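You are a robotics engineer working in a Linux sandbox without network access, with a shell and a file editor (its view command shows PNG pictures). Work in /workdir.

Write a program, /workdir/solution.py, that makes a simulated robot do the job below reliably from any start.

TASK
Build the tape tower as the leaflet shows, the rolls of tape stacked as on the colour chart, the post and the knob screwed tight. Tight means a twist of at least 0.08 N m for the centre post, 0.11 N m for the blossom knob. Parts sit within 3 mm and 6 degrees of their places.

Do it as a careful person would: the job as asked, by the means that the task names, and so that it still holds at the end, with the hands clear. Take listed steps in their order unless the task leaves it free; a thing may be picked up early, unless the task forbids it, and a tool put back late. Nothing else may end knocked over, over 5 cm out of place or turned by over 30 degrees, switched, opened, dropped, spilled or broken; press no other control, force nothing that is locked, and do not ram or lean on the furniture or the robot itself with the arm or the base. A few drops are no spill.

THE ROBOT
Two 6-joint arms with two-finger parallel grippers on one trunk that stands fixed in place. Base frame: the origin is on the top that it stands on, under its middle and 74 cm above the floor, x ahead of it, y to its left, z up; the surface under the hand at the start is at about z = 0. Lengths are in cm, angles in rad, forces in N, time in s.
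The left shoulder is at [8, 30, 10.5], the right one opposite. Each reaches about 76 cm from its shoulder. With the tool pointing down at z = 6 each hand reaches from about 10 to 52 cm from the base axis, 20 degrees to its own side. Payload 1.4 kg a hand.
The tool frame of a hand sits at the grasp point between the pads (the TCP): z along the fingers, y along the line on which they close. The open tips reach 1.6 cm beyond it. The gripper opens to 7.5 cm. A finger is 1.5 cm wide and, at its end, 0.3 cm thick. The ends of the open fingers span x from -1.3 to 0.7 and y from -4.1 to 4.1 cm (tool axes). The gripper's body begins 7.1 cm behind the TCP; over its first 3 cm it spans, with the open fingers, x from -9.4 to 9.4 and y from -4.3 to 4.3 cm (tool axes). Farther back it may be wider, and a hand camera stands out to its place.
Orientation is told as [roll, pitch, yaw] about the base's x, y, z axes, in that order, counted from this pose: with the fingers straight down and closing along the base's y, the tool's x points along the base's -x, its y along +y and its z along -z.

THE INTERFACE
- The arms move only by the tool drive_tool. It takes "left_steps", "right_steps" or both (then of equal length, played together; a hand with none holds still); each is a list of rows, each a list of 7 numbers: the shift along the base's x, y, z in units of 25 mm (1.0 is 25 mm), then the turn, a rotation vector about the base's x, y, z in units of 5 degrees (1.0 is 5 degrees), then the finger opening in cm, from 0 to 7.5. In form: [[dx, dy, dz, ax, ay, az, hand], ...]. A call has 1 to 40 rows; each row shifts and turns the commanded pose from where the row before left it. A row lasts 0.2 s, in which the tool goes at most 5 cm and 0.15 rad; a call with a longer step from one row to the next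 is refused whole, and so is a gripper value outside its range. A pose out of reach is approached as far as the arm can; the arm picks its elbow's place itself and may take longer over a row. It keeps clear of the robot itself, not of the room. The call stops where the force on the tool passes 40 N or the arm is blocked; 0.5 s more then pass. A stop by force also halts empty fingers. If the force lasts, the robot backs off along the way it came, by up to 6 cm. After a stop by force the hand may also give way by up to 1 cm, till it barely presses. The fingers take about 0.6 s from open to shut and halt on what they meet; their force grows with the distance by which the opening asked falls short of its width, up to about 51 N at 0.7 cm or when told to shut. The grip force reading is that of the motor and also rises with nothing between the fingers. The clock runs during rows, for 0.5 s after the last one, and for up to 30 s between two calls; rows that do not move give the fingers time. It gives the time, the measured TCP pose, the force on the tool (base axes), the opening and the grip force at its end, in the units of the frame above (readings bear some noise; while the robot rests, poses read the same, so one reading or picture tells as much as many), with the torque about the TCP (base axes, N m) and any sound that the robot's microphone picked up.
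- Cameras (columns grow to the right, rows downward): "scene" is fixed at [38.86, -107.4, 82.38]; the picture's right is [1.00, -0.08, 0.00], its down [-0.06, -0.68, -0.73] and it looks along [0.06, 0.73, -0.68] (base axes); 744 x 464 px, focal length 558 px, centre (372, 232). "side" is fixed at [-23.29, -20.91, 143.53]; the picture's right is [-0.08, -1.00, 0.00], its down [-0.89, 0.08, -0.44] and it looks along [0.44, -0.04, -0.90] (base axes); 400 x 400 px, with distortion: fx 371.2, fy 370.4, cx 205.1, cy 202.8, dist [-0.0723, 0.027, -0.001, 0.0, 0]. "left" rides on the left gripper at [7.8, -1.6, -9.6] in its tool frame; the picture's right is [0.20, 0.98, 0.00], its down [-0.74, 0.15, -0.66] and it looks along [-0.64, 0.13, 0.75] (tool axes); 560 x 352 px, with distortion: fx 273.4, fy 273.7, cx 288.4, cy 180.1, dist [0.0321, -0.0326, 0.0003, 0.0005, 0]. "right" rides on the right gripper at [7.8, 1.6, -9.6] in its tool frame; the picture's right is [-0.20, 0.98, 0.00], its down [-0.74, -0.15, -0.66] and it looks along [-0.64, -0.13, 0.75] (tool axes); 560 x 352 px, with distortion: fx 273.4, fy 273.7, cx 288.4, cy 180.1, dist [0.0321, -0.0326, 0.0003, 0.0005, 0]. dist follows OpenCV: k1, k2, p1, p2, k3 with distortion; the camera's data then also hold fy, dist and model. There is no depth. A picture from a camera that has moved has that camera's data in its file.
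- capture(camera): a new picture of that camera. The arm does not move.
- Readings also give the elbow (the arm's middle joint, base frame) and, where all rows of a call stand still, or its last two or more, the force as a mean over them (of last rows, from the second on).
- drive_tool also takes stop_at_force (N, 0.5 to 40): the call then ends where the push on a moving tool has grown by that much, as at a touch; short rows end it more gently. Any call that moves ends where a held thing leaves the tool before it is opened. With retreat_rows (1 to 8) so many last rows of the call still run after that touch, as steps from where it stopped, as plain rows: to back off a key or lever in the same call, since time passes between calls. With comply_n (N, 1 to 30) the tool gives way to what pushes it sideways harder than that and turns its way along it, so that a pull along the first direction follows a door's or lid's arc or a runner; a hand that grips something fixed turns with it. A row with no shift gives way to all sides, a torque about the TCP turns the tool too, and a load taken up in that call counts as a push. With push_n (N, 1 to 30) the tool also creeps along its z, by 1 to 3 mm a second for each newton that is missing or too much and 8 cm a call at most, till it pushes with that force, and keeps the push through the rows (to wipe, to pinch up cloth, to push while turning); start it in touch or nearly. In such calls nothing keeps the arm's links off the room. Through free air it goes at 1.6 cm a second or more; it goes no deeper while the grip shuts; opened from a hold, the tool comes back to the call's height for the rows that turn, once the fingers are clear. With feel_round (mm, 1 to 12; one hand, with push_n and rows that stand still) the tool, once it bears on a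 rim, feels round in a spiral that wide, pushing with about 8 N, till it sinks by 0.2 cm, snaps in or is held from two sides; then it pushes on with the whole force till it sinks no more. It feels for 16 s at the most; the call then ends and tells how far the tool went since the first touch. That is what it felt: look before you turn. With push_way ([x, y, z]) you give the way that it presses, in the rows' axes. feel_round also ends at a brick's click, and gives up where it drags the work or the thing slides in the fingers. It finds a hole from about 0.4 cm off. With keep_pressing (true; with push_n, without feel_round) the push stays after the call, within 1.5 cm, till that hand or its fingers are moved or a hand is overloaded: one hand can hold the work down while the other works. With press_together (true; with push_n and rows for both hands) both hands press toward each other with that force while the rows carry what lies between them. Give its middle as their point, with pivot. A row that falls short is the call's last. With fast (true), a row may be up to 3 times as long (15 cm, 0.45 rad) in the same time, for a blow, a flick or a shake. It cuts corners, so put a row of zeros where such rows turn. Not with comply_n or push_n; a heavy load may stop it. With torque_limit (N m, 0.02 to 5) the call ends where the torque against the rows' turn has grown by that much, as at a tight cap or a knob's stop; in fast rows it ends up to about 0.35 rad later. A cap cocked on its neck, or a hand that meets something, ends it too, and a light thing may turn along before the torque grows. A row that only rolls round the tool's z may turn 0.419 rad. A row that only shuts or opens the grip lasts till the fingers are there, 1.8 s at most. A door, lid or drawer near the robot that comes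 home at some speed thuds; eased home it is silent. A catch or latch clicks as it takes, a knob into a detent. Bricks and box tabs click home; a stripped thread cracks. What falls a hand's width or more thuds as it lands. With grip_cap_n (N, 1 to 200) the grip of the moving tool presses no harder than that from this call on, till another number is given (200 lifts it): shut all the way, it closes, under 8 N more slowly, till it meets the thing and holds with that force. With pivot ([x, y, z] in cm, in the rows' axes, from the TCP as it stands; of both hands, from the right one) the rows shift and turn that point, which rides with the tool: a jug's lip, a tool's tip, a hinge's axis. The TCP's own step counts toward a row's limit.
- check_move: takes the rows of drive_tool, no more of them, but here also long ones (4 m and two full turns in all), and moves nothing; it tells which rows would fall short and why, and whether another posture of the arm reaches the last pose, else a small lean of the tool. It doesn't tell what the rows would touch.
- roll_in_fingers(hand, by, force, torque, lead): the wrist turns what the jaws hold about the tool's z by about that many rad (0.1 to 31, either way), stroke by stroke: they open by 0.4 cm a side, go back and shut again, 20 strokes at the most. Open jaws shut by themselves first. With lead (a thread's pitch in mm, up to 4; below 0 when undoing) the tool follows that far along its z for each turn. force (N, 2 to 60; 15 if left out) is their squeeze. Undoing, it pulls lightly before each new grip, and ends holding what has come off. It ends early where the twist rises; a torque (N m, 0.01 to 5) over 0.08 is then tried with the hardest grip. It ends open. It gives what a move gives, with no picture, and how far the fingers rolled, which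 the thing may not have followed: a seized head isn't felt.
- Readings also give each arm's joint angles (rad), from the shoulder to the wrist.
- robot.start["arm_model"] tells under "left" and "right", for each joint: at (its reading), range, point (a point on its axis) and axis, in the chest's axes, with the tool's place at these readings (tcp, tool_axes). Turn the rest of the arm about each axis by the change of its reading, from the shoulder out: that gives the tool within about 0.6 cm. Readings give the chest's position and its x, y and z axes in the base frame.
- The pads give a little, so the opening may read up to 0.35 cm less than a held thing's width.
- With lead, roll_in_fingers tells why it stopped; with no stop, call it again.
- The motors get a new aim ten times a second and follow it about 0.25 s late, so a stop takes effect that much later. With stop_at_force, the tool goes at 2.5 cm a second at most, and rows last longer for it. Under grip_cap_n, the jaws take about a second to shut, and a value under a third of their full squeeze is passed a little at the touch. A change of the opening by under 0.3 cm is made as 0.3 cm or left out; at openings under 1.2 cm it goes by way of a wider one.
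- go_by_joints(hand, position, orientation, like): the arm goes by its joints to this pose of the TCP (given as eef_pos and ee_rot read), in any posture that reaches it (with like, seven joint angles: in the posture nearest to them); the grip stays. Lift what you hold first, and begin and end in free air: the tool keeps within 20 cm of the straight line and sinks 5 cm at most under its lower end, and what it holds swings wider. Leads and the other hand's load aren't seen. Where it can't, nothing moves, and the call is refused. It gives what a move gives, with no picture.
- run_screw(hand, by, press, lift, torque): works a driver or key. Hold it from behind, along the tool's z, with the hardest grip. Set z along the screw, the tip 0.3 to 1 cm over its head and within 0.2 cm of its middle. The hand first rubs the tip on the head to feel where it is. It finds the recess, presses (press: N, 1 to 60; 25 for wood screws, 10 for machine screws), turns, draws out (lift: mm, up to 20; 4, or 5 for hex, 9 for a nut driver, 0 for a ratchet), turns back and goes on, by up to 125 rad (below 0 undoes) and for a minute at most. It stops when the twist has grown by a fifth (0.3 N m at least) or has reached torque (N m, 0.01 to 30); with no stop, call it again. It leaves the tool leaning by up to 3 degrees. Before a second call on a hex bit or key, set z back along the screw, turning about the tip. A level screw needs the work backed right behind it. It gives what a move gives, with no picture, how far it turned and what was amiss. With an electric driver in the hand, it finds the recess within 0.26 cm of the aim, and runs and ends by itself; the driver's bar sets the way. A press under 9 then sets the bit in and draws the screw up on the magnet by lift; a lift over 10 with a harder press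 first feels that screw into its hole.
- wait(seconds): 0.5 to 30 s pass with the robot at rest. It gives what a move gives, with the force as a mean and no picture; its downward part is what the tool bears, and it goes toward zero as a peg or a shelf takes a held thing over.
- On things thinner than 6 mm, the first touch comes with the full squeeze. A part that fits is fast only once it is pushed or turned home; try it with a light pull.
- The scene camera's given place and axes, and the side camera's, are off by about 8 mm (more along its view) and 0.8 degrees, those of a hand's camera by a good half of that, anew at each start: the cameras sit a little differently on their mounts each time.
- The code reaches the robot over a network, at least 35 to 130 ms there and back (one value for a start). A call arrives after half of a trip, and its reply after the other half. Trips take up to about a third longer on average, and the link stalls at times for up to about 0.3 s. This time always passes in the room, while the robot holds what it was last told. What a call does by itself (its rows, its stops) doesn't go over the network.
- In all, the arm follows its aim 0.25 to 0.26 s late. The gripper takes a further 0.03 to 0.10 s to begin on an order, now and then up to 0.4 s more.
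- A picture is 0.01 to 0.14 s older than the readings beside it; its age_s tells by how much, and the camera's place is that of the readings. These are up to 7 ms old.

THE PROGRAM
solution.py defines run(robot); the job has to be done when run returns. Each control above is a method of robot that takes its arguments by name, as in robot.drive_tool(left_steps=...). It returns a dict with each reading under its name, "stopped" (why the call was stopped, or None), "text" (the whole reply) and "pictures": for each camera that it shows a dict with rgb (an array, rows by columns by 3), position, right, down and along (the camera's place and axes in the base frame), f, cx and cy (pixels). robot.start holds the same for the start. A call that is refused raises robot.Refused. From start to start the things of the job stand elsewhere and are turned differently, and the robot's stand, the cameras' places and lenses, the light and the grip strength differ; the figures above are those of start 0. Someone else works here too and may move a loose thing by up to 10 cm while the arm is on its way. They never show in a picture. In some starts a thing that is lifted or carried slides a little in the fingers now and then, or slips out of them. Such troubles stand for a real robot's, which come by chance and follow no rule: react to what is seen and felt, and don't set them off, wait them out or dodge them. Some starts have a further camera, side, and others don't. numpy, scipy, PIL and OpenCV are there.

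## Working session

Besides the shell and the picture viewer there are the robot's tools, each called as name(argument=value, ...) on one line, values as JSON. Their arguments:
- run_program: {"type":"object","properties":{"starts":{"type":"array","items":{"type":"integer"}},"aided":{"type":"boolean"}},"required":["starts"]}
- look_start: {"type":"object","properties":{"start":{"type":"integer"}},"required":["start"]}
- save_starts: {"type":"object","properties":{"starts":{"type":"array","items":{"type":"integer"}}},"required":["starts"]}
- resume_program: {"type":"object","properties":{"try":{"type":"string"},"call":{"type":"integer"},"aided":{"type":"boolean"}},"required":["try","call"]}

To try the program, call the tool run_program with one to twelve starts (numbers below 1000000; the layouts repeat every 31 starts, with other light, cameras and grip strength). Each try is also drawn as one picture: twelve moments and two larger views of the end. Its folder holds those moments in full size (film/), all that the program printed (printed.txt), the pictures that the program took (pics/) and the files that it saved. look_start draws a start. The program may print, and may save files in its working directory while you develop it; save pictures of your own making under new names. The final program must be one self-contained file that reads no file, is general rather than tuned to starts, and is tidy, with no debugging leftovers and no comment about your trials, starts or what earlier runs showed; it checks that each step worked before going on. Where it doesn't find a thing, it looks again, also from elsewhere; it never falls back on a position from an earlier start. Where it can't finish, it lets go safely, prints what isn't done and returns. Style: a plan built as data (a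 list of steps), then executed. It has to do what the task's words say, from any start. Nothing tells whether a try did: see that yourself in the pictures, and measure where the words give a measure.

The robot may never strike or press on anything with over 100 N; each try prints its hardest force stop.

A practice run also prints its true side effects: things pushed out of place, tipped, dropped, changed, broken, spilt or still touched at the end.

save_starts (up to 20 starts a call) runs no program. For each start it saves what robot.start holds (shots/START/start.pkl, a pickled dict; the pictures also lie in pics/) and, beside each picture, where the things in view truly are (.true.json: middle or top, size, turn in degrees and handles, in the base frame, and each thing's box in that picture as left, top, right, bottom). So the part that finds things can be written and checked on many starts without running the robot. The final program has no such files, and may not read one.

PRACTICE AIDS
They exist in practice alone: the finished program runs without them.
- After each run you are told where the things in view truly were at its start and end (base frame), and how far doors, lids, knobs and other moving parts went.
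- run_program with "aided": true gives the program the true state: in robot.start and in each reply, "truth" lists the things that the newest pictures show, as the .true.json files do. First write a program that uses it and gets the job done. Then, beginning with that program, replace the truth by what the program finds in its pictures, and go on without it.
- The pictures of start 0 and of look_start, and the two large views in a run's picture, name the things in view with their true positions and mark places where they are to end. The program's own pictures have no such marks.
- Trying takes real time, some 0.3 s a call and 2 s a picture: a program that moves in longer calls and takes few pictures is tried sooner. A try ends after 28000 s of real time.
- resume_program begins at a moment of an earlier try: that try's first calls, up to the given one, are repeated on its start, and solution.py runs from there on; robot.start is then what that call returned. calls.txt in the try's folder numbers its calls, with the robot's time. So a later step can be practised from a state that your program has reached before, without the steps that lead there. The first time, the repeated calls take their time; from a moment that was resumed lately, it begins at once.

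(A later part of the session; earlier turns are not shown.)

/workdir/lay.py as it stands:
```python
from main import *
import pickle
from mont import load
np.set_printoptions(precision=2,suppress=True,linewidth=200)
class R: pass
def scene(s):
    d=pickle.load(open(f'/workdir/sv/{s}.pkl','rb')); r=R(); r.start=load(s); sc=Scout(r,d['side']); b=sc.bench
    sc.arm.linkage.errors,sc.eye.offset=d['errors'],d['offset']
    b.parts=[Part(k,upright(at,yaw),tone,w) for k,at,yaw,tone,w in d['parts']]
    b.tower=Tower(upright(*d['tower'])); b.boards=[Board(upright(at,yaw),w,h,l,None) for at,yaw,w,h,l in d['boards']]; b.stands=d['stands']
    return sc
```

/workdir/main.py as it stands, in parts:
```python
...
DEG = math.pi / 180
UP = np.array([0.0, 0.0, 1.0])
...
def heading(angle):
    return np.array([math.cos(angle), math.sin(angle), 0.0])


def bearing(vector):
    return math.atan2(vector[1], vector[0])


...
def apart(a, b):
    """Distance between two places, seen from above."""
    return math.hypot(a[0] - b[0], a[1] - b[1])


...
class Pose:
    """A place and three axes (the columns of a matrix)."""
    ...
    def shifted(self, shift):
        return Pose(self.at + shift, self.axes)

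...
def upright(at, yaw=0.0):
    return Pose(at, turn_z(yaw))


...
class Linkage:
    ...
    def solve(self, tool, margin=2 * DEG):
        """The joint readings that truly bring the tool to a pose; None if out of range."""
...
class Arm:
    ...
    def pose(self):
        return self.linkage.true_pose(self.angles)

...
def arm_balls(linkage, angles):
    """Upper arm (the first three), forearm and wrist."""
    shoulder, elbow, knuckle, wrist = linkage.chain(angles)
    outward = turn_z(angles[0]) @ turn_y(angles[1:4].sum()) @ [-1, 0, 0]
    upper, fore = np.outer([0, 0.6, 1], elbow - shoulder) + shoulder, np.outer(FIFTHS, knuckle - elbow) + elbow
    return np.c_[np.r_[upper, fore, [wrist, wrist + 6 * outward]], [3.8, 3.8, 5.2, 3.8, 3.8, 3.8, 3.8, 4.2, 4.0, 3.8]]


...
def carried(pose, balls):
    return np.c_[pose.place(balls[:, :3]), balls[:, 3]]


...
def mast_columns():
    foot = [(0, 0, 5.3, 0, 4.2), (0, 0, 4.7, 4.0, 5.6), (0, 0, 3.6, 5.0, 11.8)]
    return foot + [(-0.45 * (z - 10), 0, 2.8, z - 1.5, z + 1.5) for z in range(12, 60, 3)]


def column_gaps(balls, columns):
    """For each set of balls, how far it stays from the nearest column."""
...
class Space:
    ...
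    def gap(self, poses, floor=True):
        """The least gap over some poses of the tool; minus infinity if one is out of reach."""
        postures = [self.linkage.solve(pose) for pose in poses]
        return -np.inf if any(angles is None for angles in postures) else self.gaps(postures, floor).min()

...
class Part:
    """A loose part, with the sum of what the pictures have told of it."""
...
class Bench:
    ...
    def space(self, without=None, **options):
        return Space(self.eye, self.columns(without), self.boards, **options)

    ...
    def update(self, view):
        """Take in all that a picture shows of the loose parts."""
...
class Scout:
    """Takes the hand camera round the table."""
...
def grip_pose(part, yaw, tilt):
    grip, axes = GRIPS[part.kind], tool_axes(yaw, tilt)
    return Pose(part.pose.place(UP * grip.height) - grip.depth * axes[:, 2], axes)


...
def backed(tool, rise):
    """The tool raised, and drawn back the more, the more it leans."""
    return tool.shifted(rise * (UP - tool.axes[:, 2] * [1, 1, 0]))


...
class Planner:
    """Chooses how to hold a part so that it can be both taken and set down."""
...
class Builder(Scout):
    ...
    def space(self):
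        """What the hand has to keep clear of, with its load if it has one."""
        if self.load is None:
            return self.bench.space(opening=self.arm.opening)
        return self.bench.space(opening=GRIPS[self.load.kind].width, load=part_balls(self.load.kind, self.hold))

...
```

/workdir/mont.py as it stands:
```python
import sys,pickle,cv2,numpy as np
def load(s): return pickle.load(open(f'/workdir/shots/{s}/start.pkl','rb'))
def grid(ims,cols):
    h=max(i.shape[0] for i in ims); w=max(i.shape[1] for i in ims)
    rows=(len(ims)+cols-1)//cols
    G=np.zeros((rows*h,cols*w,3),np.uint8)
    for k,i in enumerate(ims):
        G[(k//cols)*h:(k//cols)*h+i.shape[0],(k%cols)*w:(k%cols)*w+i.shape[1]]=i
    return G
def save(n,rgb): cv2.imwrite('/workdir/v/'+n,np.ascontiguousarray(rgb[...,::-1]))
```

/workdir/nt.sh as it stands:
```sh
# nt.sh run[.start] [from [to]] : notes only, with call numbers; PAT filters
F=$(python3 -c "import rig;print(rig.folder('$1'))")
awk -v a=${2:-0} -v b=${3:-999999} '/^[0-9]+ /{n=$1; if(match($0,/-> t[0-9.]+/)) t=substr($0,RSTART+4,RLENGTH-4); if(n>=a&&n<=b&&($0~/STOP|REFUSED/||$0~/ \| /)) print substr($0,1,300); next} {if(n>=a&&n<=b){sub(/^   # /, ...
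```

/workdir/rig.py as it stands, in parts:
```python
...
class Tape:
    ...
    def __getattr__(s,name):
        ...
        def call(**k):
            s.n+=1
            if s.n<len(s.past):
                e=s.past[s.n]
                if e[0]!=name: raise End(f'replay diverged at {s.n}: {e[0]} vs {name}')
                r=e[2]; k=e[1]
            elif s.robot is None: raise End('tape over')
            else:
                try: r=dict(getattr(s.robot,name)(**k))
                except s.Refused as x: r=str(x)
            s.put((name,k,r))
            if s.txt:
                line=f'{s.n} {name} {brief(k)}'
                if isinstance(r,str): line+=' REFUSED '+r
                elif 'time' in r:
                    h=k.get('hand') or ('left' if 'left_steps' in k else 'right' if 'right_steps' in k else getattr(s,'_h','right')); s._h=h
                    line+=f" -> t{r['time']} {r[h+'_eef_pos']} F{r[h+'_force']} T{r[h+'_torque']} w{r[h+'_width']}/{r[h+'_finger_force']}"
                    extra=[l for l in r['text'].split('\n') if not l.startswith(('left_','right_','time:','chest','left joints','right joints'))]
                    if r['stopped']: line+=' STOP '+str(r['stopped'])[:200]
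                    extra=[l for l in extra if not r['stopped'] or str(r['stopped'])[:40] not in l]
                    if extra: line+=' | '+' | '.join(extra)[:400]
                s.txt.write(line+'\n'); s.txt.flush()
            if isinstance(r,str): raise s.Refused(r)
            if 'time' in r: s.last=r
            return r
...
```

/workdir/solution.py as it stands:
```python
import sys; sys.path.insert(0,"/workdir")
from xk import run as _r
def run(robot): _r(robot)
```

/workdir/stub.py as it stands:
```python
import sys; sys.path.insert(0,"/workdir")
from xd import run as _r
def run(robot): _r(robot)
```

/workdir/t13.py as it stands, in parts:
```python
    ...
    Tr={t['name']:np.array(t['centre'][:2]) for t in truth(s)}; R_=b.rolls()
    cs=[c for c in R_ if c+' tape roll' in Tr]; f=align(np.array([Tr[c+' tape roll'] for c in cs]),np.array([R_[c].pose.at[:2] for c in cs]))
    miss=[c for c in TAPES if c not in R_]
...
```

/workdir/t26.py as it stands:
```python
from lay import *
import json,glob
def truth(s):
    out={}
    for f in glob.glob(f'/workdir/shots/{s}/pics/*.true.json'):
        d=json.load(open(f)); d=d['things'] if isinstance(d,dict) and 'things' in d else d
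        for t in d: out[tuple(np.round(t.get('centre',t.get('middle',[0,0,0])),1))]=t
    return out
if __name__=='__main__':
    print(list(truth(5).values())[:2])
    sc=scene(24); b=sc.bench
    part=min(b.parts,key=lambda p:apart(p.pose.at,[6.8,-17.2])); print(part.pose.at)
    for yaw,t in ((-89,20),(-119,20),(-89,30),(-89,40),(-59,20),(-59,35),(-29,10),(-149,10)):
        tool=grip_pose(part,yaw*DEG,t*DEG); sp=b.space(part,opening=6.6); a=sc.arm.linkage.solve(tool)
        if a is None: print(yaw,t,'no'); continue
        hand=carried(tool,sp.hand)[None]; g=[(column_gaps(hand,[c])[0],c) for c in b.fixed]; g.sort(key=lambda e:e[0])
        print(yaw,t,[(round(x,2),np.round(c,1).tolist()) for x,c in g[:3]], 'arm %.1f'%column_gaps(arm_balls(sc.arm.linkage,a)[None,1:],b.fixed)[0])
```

```bash
cd /workdir && cp stub.py solution.py && export OMP_NUM_THREADS=1 OPENBLAS_NUM_THREADS=1 && cat > t27.py <<'EOF'
from lay import *
import re,collections
r=R(); r.start=load(24); sc=Scout(r,'left'); b=sc.bench; L=sc.arm.linkage
D=pickle.load(open('runs/033_start24/keep.pkl','rb')); sp=b.space(opening=6.6)
mast=mast_columns(); idle=b.fixed[len(mast):]
groups={'mfoot':mast[:2],'mmid':mast[2:3],'mup':mast[3:],'ped':[idle[-9]],'plate':idle[-8:],'iarm':idle[:-9]}
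n=len(sp.hand); parts={'fing':sp.hand[:,3]==0,'body':(sp.hand[:,3]>0)&(np.arange(n)<n-5),'cam':np.arange(n)>=n-5}
print(collections.Counter(re.sub(r'[-\d.]+','#',t)[:110] for _,_,t in D).most_common(12))
rows=[]
for at,ax,t in D:
    tool=Pose(at,ax); a=L.solve(tool); hb=carried(tool,sp.hand); ab=arm_balls(L,a)
    f={(p,g):column_gaps(hb[m][None],c)[0] for p,m in parts.items() for g,c in groups.items()}
    f.update({(p,g):column_gaps(ab[m][None],c)[0] for p,m in (('fore',slice(1,8)),('wr',slice(8,9)),('wr6',slice(9,10))) for g,c in groups.items()})
    why='ok' if 'short' not in t else 'body' if "robot's body" in t else 'other' if 'other arm' in t else 'x'
    m=re.search(r'short by ([\d.]+)',t); rows.append((why,float(m.group(1)) if m else 0,f,t))
keys=list(rows[0][2]); ok=[r for r in rows if r[0]=='ok']
lo={k:min(r[2][k] for r in ok) for k in keys}
print(collections.Counter(r[0] for r in rows)); print({k:round(v,1) for k,v in lo.items() if v<5})
for why,s,f,t in rows:
    if why!='ok':
        ks=sorted(keys,key=lambda k:f[k]-lo[k])[:3]; print(why,s,'1' if 'row 1' in t else '',' '.join('%s/%s %.1f(%+.1f)'%(*k,f[k],f[k]-lo[k]) for k in ks))
EOF
python3 t27.py | cut -c1-900 | head -70
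```

```text
[('every row is in reach', 218), ("left hand would fall short: row # (row #: the arm would meet the robot's body; short by # cm and # rad; no cle", 24), ("left hand would fall short: row #, #, # (row #: the arm would meet the robot's body; short by # cm and # rad; ", 9), ("left hand would fall short: row #, # (row #: the arm would meet the robot's body; short by # cm and # rad; no ", 6), ('left hand would fall short: row #, # (row #: the arm would meet the other arm; short by # cm and # rad; no cle', 1), ("left hand would fall short: row # (row #: the arm would meet the robot's body; short by # cm and # rad; anothe", 1), ('left hand would fall short: row # (row #: the arm would meet the other arm; short by # cm and # rad; no clear ', 1)]
Counter({'ok': 218, 'body': 40, 'other': 2})
{('fing', 'mfoot'): np.float64(0.3), ('fing', 'mmid'): np.float64(-0.2), ('fing', 'mup'): np.float64(1.5), ('fing', 'ped'): np.float64(3.1), ('fing', 'plate'): np.float64(1.7), ('fing', 'iarm'): np.float64(3.0), ('body', 'mfoot'): np.float64(3.0), ('body', 'mmid'): np.float64(-0.3), ('body', 'mup'): np.float64(0.2), ('body', 'ped'): np.float64(0.4), ('body', 'iarm'): np.float64(1.8), ('cam', 'mfoot'): np.float64(-0.2), ('cam', 'mmid'): np.float64(-0.0), ('cam', 'mup'): np.float64(0.2), ('cam', 'plate'): np.float64(2.0), ('fore', 'mup'): np.float64(0.7), ('wr', 'mmid'): np.float64(5.0), ('wr', 'mup'): np.float64(4.2), ('wr', 'iarm'): np.float64(4.3), ('wr6', 'mmid'): np.float64(3.4), ('wr6', 'mup'): np.float64(-0.0), ('wr6', 'ped'): np.float64(2.4), ('wr6', 'iarm'): np.float64(-0.2)}
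body 1.0  fing/mfoot 0.1(-0.2) fing/mmid -0.2(-0.1) body/plate 9.0(+0.0)
body 1.2  body/plate 9.0(+0.0) cam/ped 9.0(+0.0) cam/iarm 9.0(+0.0)
body 11.5 1 body/plate 9.0(+0.0) cam/ped 9.0(+0.0) cam/iarm 9.0(+0.0)
body 13.2 1 body/plate 9.0(+0.0) cam/ped 9.0(+0.0) cam/iarm 9.0(+0.0)
body 1.7  wr/iarm 3.7(-0.7) body/iarm 1.2(-0.6) fing/plate 1.2(-0.5)
body 0.5  fing/plate 0.4(-1.3) fing/ped 2.1(-1.0) fing/iarm 2.3(-0.7)
body 9.5 1 body/plate 9.0(+0.0) cam/ped 9.0(+0.0) cam/iarm 9.0(+0.0)
body 1.5  fing/ped 2.1(-1.1) fing/plate 0.9(-0.8) fing/iarm 2.6(-0.4)
body 1.4  fing/mfoot 0.0(-0.3) body/plate 9.0(+0.0) cam/ped 9.0(+0.0)
body 2.2  body/plate 9.0(+0.0) cam/ped 9.0(+0.0) cam/iarm 9.0(+0.0)
other 2.4  fing/iarm 2.6(-0.5) fing/ped 2.9(-0.2) body/plate 9.0(+0.0)
body 0.8  body/plate 9.0(+0.0) cam/ped 9.0(+0.0) cam/iarm 9.0(+0.0)
body 0.8  wr6/mmid 2.3(-1.1) body/mfoot 1.9(-1.0) wr/mmid 4.6(-0.3)
body 13.3 1 body/plate 6.3(-2.7) fing/plate 0.2(-1.5) fing/ped 2.7(-0.4)
body 0.7  fing/mfoot 0.1(-0.2) body/plate 9.0(+0.0) cam/ped 9.0(+0.0)
body 8.9 1 body/plate 9.0(+0.0) cam/ped 9.0(+0.0) cam/iarm 9.0(+0.0)
body 0.5  fing/plate 0.8(-1.0) fing/ped 2.9(-0.2) body/iarm 1.7(-0.2)
body 0.8  fing/mup 0.8(-0.7) fing/mfoot 0.2(-0.1) body/plate 9.0(+0.0)
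body 12.0 1 fore/mup -0.3(-1.0) body/plate 9.0(+0.0) cam/ped 9.0(+0.0)
body 2.9  fing/plate 0.4(-1.3) body/plate 7.8(-1.2) cam/ped 9.0(+0.0)
body 0.7  body/plate 9.0(+0.0) cam/ped 9.0(+0.0) cam/iarm 9.0(+0.0)
body 3.3  fing/plate 0.3(-1.4) body/plate 9.0(+0.0) cam/ped 9.0(+0.0)
body 0.7  fing/plate 0.7(-1.1) body/plate 9.0(+0.0) cam/ped 9.0(+0.0)
body 2.6  body/mfoot 2.9(-0.1) body/plate 9.0(+0.0) cam/ped 9.0(+0.0)
body 3.0  body/iarm 0.8(-1.0) fing/iarm 2.3(-0.7) fing/ped 2.4(-0.7)
body 0.6  fing/mfoot 0.1(-0.2) body/plate 9.0(+0.0) cam/ped 9.0(+0.0)
body 3.2  fing/ped 0.9(-2.2) fing/iarm 2.1(-0.9) body/ped 0.1(-0.3)
body 2.7  wr/mup 3.3(-0.9) body/mfoot 2.7(-0.2) body/plate 9.0(+0.0)
body 0.6  fing/iarm 1.9(-1.1) fing/ped 2.7(-0.5) body/plate 9.0(+0.0)
body 1.4  fing/mfoot 0.0(-0.3) body/plate 9.0(+0.0) cam/ped 9.0(+0.0)
body 11.7 1 wr/ped 5.9(-3.1) fing/plate 0.9(-0.8) fing/ped 2.4(-0.8)
other 3.3  body/plate 9.0(+0.0) cam/ped 9.0(+0.0) cam/iarm 9.0(+0.0)
body 0.8  fing/ped 1.0(-2.1) body/iarm -0.0(-1.8) fing/iarm 1.3(-1.8)
body 8.0 1 body/plate 9.0(+0.0) cam/ped 9.0(+0.0) cam/iarm 9.0(+0.0)
body 3.7  fing/ped -0.1(-3.2) fing/iarm 1.4(-1.6) body/plate 9.0(+0.0)
body 1.2  body/plate 9.0(+0.0) cam/ped 9.0(+0.0) cam/iarm 9.0(+0.0)
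body 0.5  body/plate 9.0(+0.0) cam/ped 9.0(+0.0) cam/iarm 9.0(+0.0)
body 3.3  fing/ped 2.7(-0.5) fing/iarm 2.9(-0.2) body/plate 9.0(+0.0)
body 0.5  body/plate 9.0(+0.0) cam/ped 9.0(+0.0) cam/iarm 9.0(+0.0)
body 13.1 1 body/plate 9.0(+0.0) cam/ped 9.0(+0.0) cam/iarm 9.0(+0.0)
body 3.2  body/iarm 0.8(-1.0) fing/ped 2.3(-0.8) fing/iarm 2.4(-0.7)
body 3.1  fing/plate 0.3(-1.4) fing/ped 2.4(-0.7) body/ped 0.2(-0.2)
```

```bash
cd /workdir && export OMP_NUM_THREADS=1 OPENBLAS_NUM_THREADS=1 && sh nt.sh 30.5 262 345 | head -20; cat > t28.py <<'EOF'
from t26 import *
for s in range(31):
    sc=scene(s); b=sc.bench; T={}; T.update(truth(s))
    if s<9: T.update(truth(s+31))
    out=[]
    for c,t in T.items():
        r=apart(c,sc.foot); k=min([apart(c,p.pose.at) for p in b.parts])
        ri=apart(c,sc.foot*[1,-1,1]); rm=apart(c,[0,0])
        if r<13.5 or r>58 or k>2.5 or ri<15 or rm<10: out.append('%s r%.0f%s%s%s'%(t['name'].replace(' tape roll','').replace('wooden ',''),r,' UNSEEN'*int(k>2.5),' idle%.0f'%ri*int(ri<15),' mast%.0f'%rm*int(rm<10)))
    out+=['%s r%.0f'%(p.kind,apart(p.pose.at,sc.foot)) for p in b.parts if p.kind in SCREWS and not 14<apart(p.pose.at,sc.foot)<55]
    print(s,sc.arm.side[0],len(b.parts),sorted(set(out)))
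EOF
python3 t28.py
```

```text
262 drive_tool l=n1 d[-.01, -.06, -.3] r[.0, .2, .1] w0.0 -> t356.4 [31.34, 25.8, 6.99] F[.9, 1.2, 7.8] T[-.07, .08, .0] w2.59/19.2 | head pan, tilt: [.546, .901]
263 drive_tool l=n1 d[-.01, .01, -.3] r[.0, .2, .1] w0.0 -> t357.2 [31.35, 25.83, 6.98] F[-.6, .6, 8.8] T[.05, .04, .01] w2.59/19.6 | head pan, tilt: [.546, .901]
264 drive_tool l=n1 d[.0, .0, .74] r[.0, .0, .0] w0.0 -> t358.0 [31.38, 25.86, 7.02] F[-2.3, -.2, 2.7] T[.04, -.08, -.03] w2.59/19.5 | head pan, tilt: [.546, .901]
264 REST spindle -.07 (0, 0) .0
265 drive_tool l=n3 d[.0, .0, .0] r[.0, .0, .0] w3.7 -> t359.4 [31.32, 25.84, 6.78] F[-.3, -.6, 1.3] T[.04, -.01, -.01] w3.7/0.2 | head pan, tilt: [.546, .901]
266 drive_tool l=n3 d[.01, .07, 4.38] r[.0, -.5, .1] w3.7 -> t360.5 [31.34, 25.81, 10.68] F[-.7, .5, -1.5] T[.0, -.06, .0] w3.7/0.0 | head pan, tilt: [.546, .901]
267 tower [-.04 .02 0] .0 z -.11 .68 116
267 CONFIRM spindle [0 0 -.01] .2 .76 39
267 DONE set a spindle on the back right peg
268 drive_tool l=n13 d[-2.02, 10.38, 6.93] r[5.1, -4.8, 73.9] w3.7 -> t364.5 [29.39, 36.13, 17.6] F[-2.6, -1.9, -3.1] T[.02, -.03, .01] w3.7/0.0 | head pan, tilt: [.546, .901]
270 drive_tool l=n27 d[-.51, -28.72, .15] r[-10.6, 2.0, -159.8] w3.7 -> t372.1 [28.77, 7.55, 17.97] F[-2.2, 3.4, -2.3] T[-.01, -.03, .01] w3.7/0.0 | head pan, tilt: [.546, .901]
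272 drive_tool l=n14 d[15.95, 12.23, -.08] r[1.2, -1.0, 80.0] w3.7 -> t376.5 [44.54, 19.67, 17.85] F[-1.8, .5, -.9] T[.01, .01, -.02] w3.7/0.0 | head pan, tilt: [.546, .901]
274 drive_tool l=n14 d[-15.95, -12.23, .08] r[-1.5, .7, -80.0] w3.7 -> t381.3 [28.8, 7.5, 17.97] F[-2.7, 3.0, -2.6] T[.01, -.05, .05] w3.7/0.2 | head pan, tilt: [.546, .901]
276 drive_tool l=n2 d[.0, .0, .0] r[.0, .0, .0] w3.7 -> t383.3 [28.82, 7.51, 17.98] F[-.8, 1.4, -2.0] T[.01, -.02, .01] w3.7/0.1 | head pan, tilt: [.546, .901]
278 drive_tool l=n2 d[.0, .0, .0] r[.0, .0, .0] w3.7 -> t385.3 [28.8, 7.51, 17.93] F[-.3, .5, -.4] T[.04, -.05, .0] w3.7/0.1 | head pan, tilt: [.546, .901]
280 drive_tool l=n2 d[.0, .0, .0] r[.0, .0, .0] w3.7 -> t387.3 [28.78, 7.48, 17.88] F[-1.4, 1.1, -.9] T[.02, -.04, .02] w3.7/0.0 | head pan, tilt: [.546, .901]
282 drive_tool l=n34 d[-22.57, 70.41, .55] r[4.9, -15.4, 184.3] w3.7 -> t395.8 [6.34, 77.73, 18.45] F[-.3, -4.5, -3.4] T[.0, .0, -.05] w3.7/0.1 | head pan, tilt: [.546, .901]
284 drive_tool l=n14 d[33.86, -14.01, -.47] r[-.6, -.1, -45.0] w3.7 -> t399.9 [40.09, 63.92, 18.02] F[-2.4, -1.8, -2.8] T[.02, -.03, -.04] w3.7/0.1 | head pan, tilt: [.546, .901]
286 drive_tool l=n26 d[.03, -67.72, .06] r[-1.1, -.2, -90.0] w3.7 -> t406.6 [40.2, -3.78, 18.15] F[.0, 1.5, -.6] T[-.01, -.02, .01] w3.7/0.0 | head pan, tilt: [.546, .901]
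288 drive_tool l=n14 d[-33.85, -14.03, .49] r[-.6, -.1, -45.0] w3.7 -> t411.1 [6.46, -17.84, 18.7] F[-.1, 7.3, -3.6] T[-.05, .01, .07] w3.7/0.0 | head pan, tilt: [.546, .901]
0 r 19 ['blue r60', 'pink top plate r67']
1 r 18 ['green r59', 'orange r60', 'pink top plate r65']
2 r 18 ['pink r67', 'pink top plate r66']
3 l 18 ['blue r13', 'green r13', 'knob r57']
4 l 19 ['brown r12', 'knob r64', 'yellow r58']
5 l 17 ['purple r12', 'spindle r9 UNSEEN', 'white r13']
6 l 18 ['black r10', 'purple r13']
7 l 18 ['blue r51 idle15', 'purple r67']
8 l 18 ['blue r13', 'knob r62', 'teal r13']
9 l 18 ['black r49 UNSEEN', 'blue r47 UNSEEN', 'pink r48 UNSEEN', 'pink top plate r42 UNSEEN', 'red r59', 'spindle r55 UNSEEN', 'spindle r77', 'teal r46 UNSEEN', 'white r13', 'yellow r70 UNSEEN']
10 r 18 ['pink r63', 'pink top plate r63']
11 r 18 ['brown r68', 'pink top plate r60']
12 r 18 ['pink r63', 'spindle r22 mast9', 'white r62']
13 r 18 ['green r70', 'pink top plate r60']
14 r 18 ['grey r12', 'pink top plate r67', 'teal r62']
15 r 18 ['red r12']
16 r 18 ['blue r10']
17 l 18 ['yellow r10']
18 l 18 ['grey r62', 'red r58', 'spindle r58', 'spindle r66', 'yellow r77']
19 r 18 ['grey r13', 'pink r58']
20 r 18 ['orange r60', 'pink top plate r69', 'post r55']
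21 l 18 ['pink r27 mast9', 'pink top plate r57 UNSEEN', 'purple r11']
22 r 18 ['brown r60', 'pink top plate r64']
23 l 18 ['knob r60']
24 l 18 ['brown r47 idle13', 'green r23 mast9', 'red r12']
25 r 19 ['green r66', 'pink top plate r62']
26 l 18 ['purple r11']
27 l 18 ['black r66', 'purple r70', 'red r63']
28 r 18 ['black r13', 'blue r70', 'pink top plate r61', 'post r55']
29 r 18 ['black r39 UNSEEN', 'brown r50 UNSEEN', 'grey r49 UNSEEN', 'pink top plate r70', 'purple r39 UNSEEN', 'red r31 UNSEEN', 'spindle r33 UNSEEN', 'spindle r38 UNSEEN', 'spindle r48 UNSEEN', 'teal r25 UNSEEN', 'yellow r50 UNSEEN']
30 r 18 ['orange r68', 'teal r13']
```

```bash
cd /workdir && export OMP_NUM_THREADS=1 OPENBLAS_NUM_THREADS=1 && sed -i "s/'left joints','right joints'/'left joints','right joints','head pan'/" rig.py && sed -i 's/ | head pan, tilt: [^|]*$//' runs/0[23]*/trace.txt && sh nt.sh 30.5 288 345 | head; cat > t29.py <<'EOF'
from lay import *
import sys,time
sc=scene(5); b=sc.bench; P=Planner(b)
for at in ([13.7,34.6,0],[12.3,33.7,0]):
  part=Part('spindle',upright(at)); b.parts.append(part); radial=bearing(part.pose.at-sc.foot); print(at,apart(at,sc.foot))
  for tilt in range(-70,30,10):
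    row=[]
    for spin in range(-120,121,15):
        tool=grip_pose(part,radial+spin*DEG,tilt*DEG)
        sp=b.space(part,opening=5.2); g=[sp.gap([backed(tool,r)],floor=False) for r in (0,2.5,7.5)]
        row.append('    .    ' if g[0]==-np.inf else '%4.1f/%4.1f'%(g[0],max(min(g[1:]),-9)))
    print(tilt,' '.join(row))
  b.parts.remove(part)
EOF
python3 t29.py
```

```text
289 TROUBLE the part is nowhere to be seen
292 overlook [28.98 30.13 -.2] 59.9 .70 155
314 TROUBLE the part is nowhere to be seen
317 overlook [29.02 30.11 -.22] 59.7 .74 165
333 TROUBLE the part can't be reached
336 overlook [28.98 30.12 -.2] 59.8 .71 157
336 TROUBLE the part can't be reached
339 overlook [29. 30.04 -.2] 59.6 .76 167
339 TROUBLE the part can't be reached
342 overlook [29.02 30.03 -.22] 59.5 .76 167
[13.7, 34.6, 0] 8.95915174556163
-70 -9.5/-9.0 -8.9/-9.0 -7.7/-9.0 -6.5/-9.0 -5.4/-9.0     .         .         .         .         .         .         .     -0.9/-9.0 -2.9/-9.0 -0.5/-9.0 -4.5/-9.0 -8.9/-9.0
-60 -9.0/-9.0 -6.6/-9.0 -6.4/-9.0 -6.0/-9.0 -5.5/-9.0 -4.9/-9.0 -4.1/-9.0     .         .         .      0.5/-9.0  0.4/-9.0 -0.2/-9.0  0.0/-9.0 -1.9/-9.0 -5.5/-9.0 -9.0/-9.0
-50 -8.9/-9.0 -7.2/-9.0 -4.5/-9.0 -5.1/-9.0 -5.5/-9.0 -5.6/-9.0 -5.2/-9.0 -4.4/-9.0 -3.2/-9.0 -1.6/-9.0  0.1/-9.0  0.6/-9.0 -0.1/-9.0  0.1/-9.0 -3.9/-9.0 -7.2/-9.0 -8.9/-9.0
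-40 -8.5/-9.0 -7.9/-9.0 -5.5/-9.0 -3.8/-9.0 -5.3/-9.0 -6.3/-9.0 -6.6/-9.0 -6.1/-9.0 -4.8/-9.0 -2.8/-9.0 -0.6/-9.0  0.9/-9.0  0.1/-9.0 -1.7/-9.0 -5.5/-9.0 -7.9/-9.0 -8.5/-9.0
-30 -9.6/-9.0 -8.3/-9.0 -6.8/-9.0 -3.8/-9.0 -4.7/-9.0 -7.0/-9.0 -8.3/-9.0 -8.3/-9.0 -6.8/-9.0 -4.4/-9.0 -1.4/-9.0  1.3/-9.0 -0.0/-9.0 -3.8/-9.0 -6.8/-9.0 -8.4/-9.0 -9.6/-9.0
-20 -11.2/-9.0 -8.9/-9.0 -7.5/-9.0 -5.7/-9.0 -3.6/-9.0 -7.3/-9.0 -10.1/-9.0 -10.9/-9.0 -9.3/-9.0 -6.1/-9.0 -2.1/-9.0  1.7/-9.0 -2.0/-9.0 -5.8/-9.0 -7.5/-9.0 -8.9/-9.0 -11.3/-9.0
-10 -12.6/-9.0 -9.4/-9.0 -8.1/-9.0 -7.5/-9.0 -4.4/-9.0 -7.0/-9.0 -11.6/-9.0 -13.9/-9.0 -12.1/-9.0 -7.8/-9.0 -2.7/-9.0 -0.4/-9.0 -4.4/-9.0 -7.5/-9.0 -8.2/-9.0 -9.4/-9.0 -12.7/-9.0
0 -13.0/-9.0 -10.1/-9.0 -8.7/-9.0 -8.8/-9.0 -6.7/-9.0 -5.9/-9.0 -12.2/-9.0 -17.1/-9.0 -14.9/-9.0 -9.0/-6.8 -2.8/-0.8 -2.7/-9.0 -6.7/-9.0 -8.9/-9.0 -8.8/-9.0 -10.2/-9.0 -12.9/-9.0
10 -11.8/-9.0 -9.9/-9.0 -9.3/-9.0 -9.8/-9.0 -8.7/-9.0 -5.2/-9.0 -11.3/-9.0 -18.8/-9.0 -16.7/-9.0 -9.3/-7.5 -2.2/-1.4 -5.1/-9.0 -8.6/-9.0 -9.9/-9.0 -9.3/-9.0 -10.0/-9.0 -11.7/-9.0
20     .     -9.2/-9.0 -9.3/-9.0 -10.0/-9.0 -10.7/-9.0 -7.5/-9.0 -8.9/-9.0 -16.4/-9.0 -15.8/-9.0 -8.1/-6.6 -5.0/-9.0 -7.2/-9.0 -10.6/-9.0 -10.1/-9.0 -9.3/-9.0     .         .    
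[12.3, 33.7, 0] 7.296053727872351
-70 -12.8/-9.0 -12.2/-9.0 -11.0/-9.0 -9.6/-9.0 -8.2/-9.0 -7.0/-9.0     .         .         .         .         .     -4.6/-9.0 -5.2/-9.0 -4.6/-9.0 -4.9/-9.0 -8.2/-9.0 -12.2/-9.0
-60 -12.2/-9.0 -10.4/-9.0 -10.1/-9.0 -9.5/-9.0 -8.8/-9.0 -7.9/-9.0 -7.0/-9.0 -5.9/-9.0 -4.8/-9.0 -3.6/-9.0 -2.8/-9.0 -4.5/-9.0 -5.2/-9.0 -4.7/-9.0 -5.3/-9.0 -8.4/-9.0 -12.2/-9.0
-50 -12.0/-9.0 -10.5/-9.0 -8.6/-9.0 -9.0/-9.0 -9.2/-9.0 -9.0/-9.0 -8.5/-9.0 -7.5/-9.0 -6.2/-9.0 -4.7/-9.0 -3.2/-9.0 -4.3/-9.0 -5.1/-9.0 -4.7/-9.0 -7.0/-9.0 -10.6/-9.0 -12.0/-9.0
-40 -12.3/-9.0 -12.2/-9.0 -9.3/-9.0 -7.9/-9.0 -9.2/-9.0 -10.0/-9.0 -10.2/-9.0 -9.4/-9.0 -8.0/-9.0 -6.1/-9.0 -4.0/-9.0 -4.0/-9.0 -4.9/-9.0 -5.3/-9.0 -9.3/-9.0 -12.2/-9.0 -12.3/-9.0
-30 -12.9/-9.0 -12.6/-9.0 -11.1/-9.0 -7.5/-9.0 -8.6/-9.0 -10.7/-9.0 -12.0/-9.0 -11.8/-9.0 -10.1/-9.0 -7.6/-9.0 -4.7/-9.0 -3.6/-9.0 -4.6/-9.0 -7.5/-9.0 -11.2/-9.0 -12.6/-9.0 -12.9/-9.0
-20 -13.6/-9.0 -12.8/-9.0 -11.9/-9.0 -9.9/-9.0 -7.3/-9.0 -10.8/-9.0 -13.6/-9.0 -14.4/-9.0 -12.5/-9.0 -9.1/-9.0 -5.2/-9.0 -3.0/-9.0 -5.8/-9.0 -9.9/-9.0 -11.9/-9.0 -12.8/-9.0 -13.6/-9.0
-10 -13.9/-9.0 -13.1/-9.0 -12.7/-9.0 -12.0/-9.0 -8.1/-9.0 -10.0/-9.0 -14.6/-9.0 -17.3/-9.0 -14.8/-9.0 -10.2/-9.0 -5.2/-9.0 -4.0/-9.0 -8.1/-9.0 -12.1/-9.0 -12.8/-9.0 -13.2/-9.0 -14.0/-9.0
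0 -13.6/-9.0 -14.8/-9.0 -13.0/-9.0 -13.6/-9.0 -10.4/-9.0 -8.0/-9.0 -14.1/-9.0 -19.8/-9.0 -16.5/-9.0 -10.5/-9.0 -4.6/-9.0 -5.9/-9.0 -10.3/-9.0 -13.7/-9.0 -13.0/-9.0 -14.8/-9.0 -13.4/-9.0
10 -14.0/-9.0 -14.0/-9.0 -14.0/-9.0 -13.5/-9.0 -12.0/-9.0 -8.0/-9.0 -11.8/-9.0 -18.6/-9.0 -16.5/-9.0 -9.6/-9.0 -5.9/-9.0 -7.9/-9.0 -11.8/-9.0 -13.8/-9.0 -13.9/-9.0 -14.2/-9.0 -13.8/-9.0
20     .     -13.1/-9.0 -14.1/-9.0 -13.7/-9.0 -13.4/-9.0 -10.6/-9.0 -8.8/-9.0 -15.3/-9.0 -14.8/-9.0 -7.6/-9.0 -8.6/-9.0 -10.4/-9.0 -13.2/-9.0 -13.4/-9.0 -14.0/-9.0     .         .    
```

```bash
cd /workdir && export OMP_NUM_THREADS=1 OPENBLAS_NUM_THREADS=1 && cat > t29.py <<'EOF'
from lay import *
import sys,time
sc=scene(5); b=sc.bench; P=Planner(b); L=sc.arm.linkage; print(L.limits/DEG, L.links, L.hand, L.shoulder)
part=Part('spindle',upright([13.7,34.6,0])); b.parts.append(part); radial=bearing(part.pose.at-sc.foot); sp=b.space(part,opening=5.2)
for spin,tilt in ((45,-20),(45,-30),(45,-40),(52,-35),(60,-45),(40,-10)):
    tool=grip_pose(part,radial+spin*DEG,tilt*DEG); print(spin,tilt,L.solve(tool)/DEG)
    for name,way in (('backed',backed(tool,1).at-tool.at),('z',-tool.axes[:,2]),('head',heading(radial+spin*DEG)),('mix',(heading(radial+spin*DEG)+UP*.6)),('rad',heading(radial)*.8+UP*.6)):
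        print('   ',name,np.array([sp.gap([tool.shifted(way*r)],floor=False) for r in (0,1.2,2.5,4,5,7.5)]))
EOF
python3 t29.py
```

```text
[[-173.    148.  ]
 [ -88.01  117.99]
 [ -11.75  161.25]
 [ -74.24  101.76]
 [ -88.     88.  ]
 [-118.    118.  ]] [26.39744116387041, 25.22735420134264, 7.394203615343937] [ 4.4  -0.   16.63] (2.000099997500125, np.float64(10.5))
45 -20 [ 53.5  -11.61 124.19  86.59   6.94 -20.93]
    backed [1.73 2.12 2.66 2.85 2.97 -inf]
    z [1.73 2.15 2.75 3.04 3.22 -inf]
    head [1.73 2.44 3.13 3.39 3.7  4.74]
    mix [1.73 2.82 4.03 5.51 6.28 8.99]
    rad [1.73 3.69 5.01 5.19 5.46 6.51]
45 -30 [ 56.12  -1.18 121.32  88.9    9.2  -17.2 ]
    backed [1.31 2.62 3.58 3.96 -inf -inf]
    z [1.31 2.56 3.45 4.51 -inf -inf]
    head [1.31 2.65 3.13 3.32 3.64 4.76]
    mix [1.31 2.88 4.24 5.47 6.22 -inf]
    rad [1.31 3.85 4.98 5.16 5.42 6.47]
45 -40 [ 57.93   9.05 118.47  91.56  10.93 -13.99]
    backed [0.9  2.61 3.58 -inf -inf -inf]
    z [0.9  2.57 3.48 -inf -inf -inf]
    head [0.9  2.87 3.18 3.22 3.32 3.97]
    mix [0.9  2.94 4.29 5.49 -inf -inf]
    rad [0.9  3.74 4.99 5.16 5.44 -inf]
52 -35 [ 61.35   2.61 121.17  89.73  11.6  -17.91]
    backed [0.58 2.1  3.42 -inf -inf -inf]
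    z [0.58 2.1  3.85 4.33 -inf -inf]
    head [0.58 2.94 3.04 3.05 3.22 4.1 ]
    mix [0.58 3.29 4.45 5.32 5.99 -inf]
    rad [0.58 3.44 4.96 5.19 5.47 -inf]
60 -45 [ 68.32  11.16 120.39  91.45  15.22 -16.53]
    backed [0.02 1.49 3.09 -inf -inf -inf]
    z [0.02 1.49 3.31 -inf -inf -inf]
    head [0.02 2.16 1.95 1.92 1.92 1.97]
    mix [0.02 2.16 3.44 -inf -inf -inf]
    rad [0.02 2.9  3.89 4.7  5.32 -inf]
40 -10 [ 47.57 -21.39 126.6   84.64   3.45 -22.64]
    backed [0.77 1.05 1.39 1.8  1.93 -inf]
    z [0.77 1.06 1.39 1.81 1.96 -inf]
    head [0.77 0.9  1.51 2.75 3.86 5.22]
    mix [0.77 1.39 2.54 4.32 5.68 9.  ]
    rad [0.77 2.97 5.03 5.22 5.49 6.54]
```

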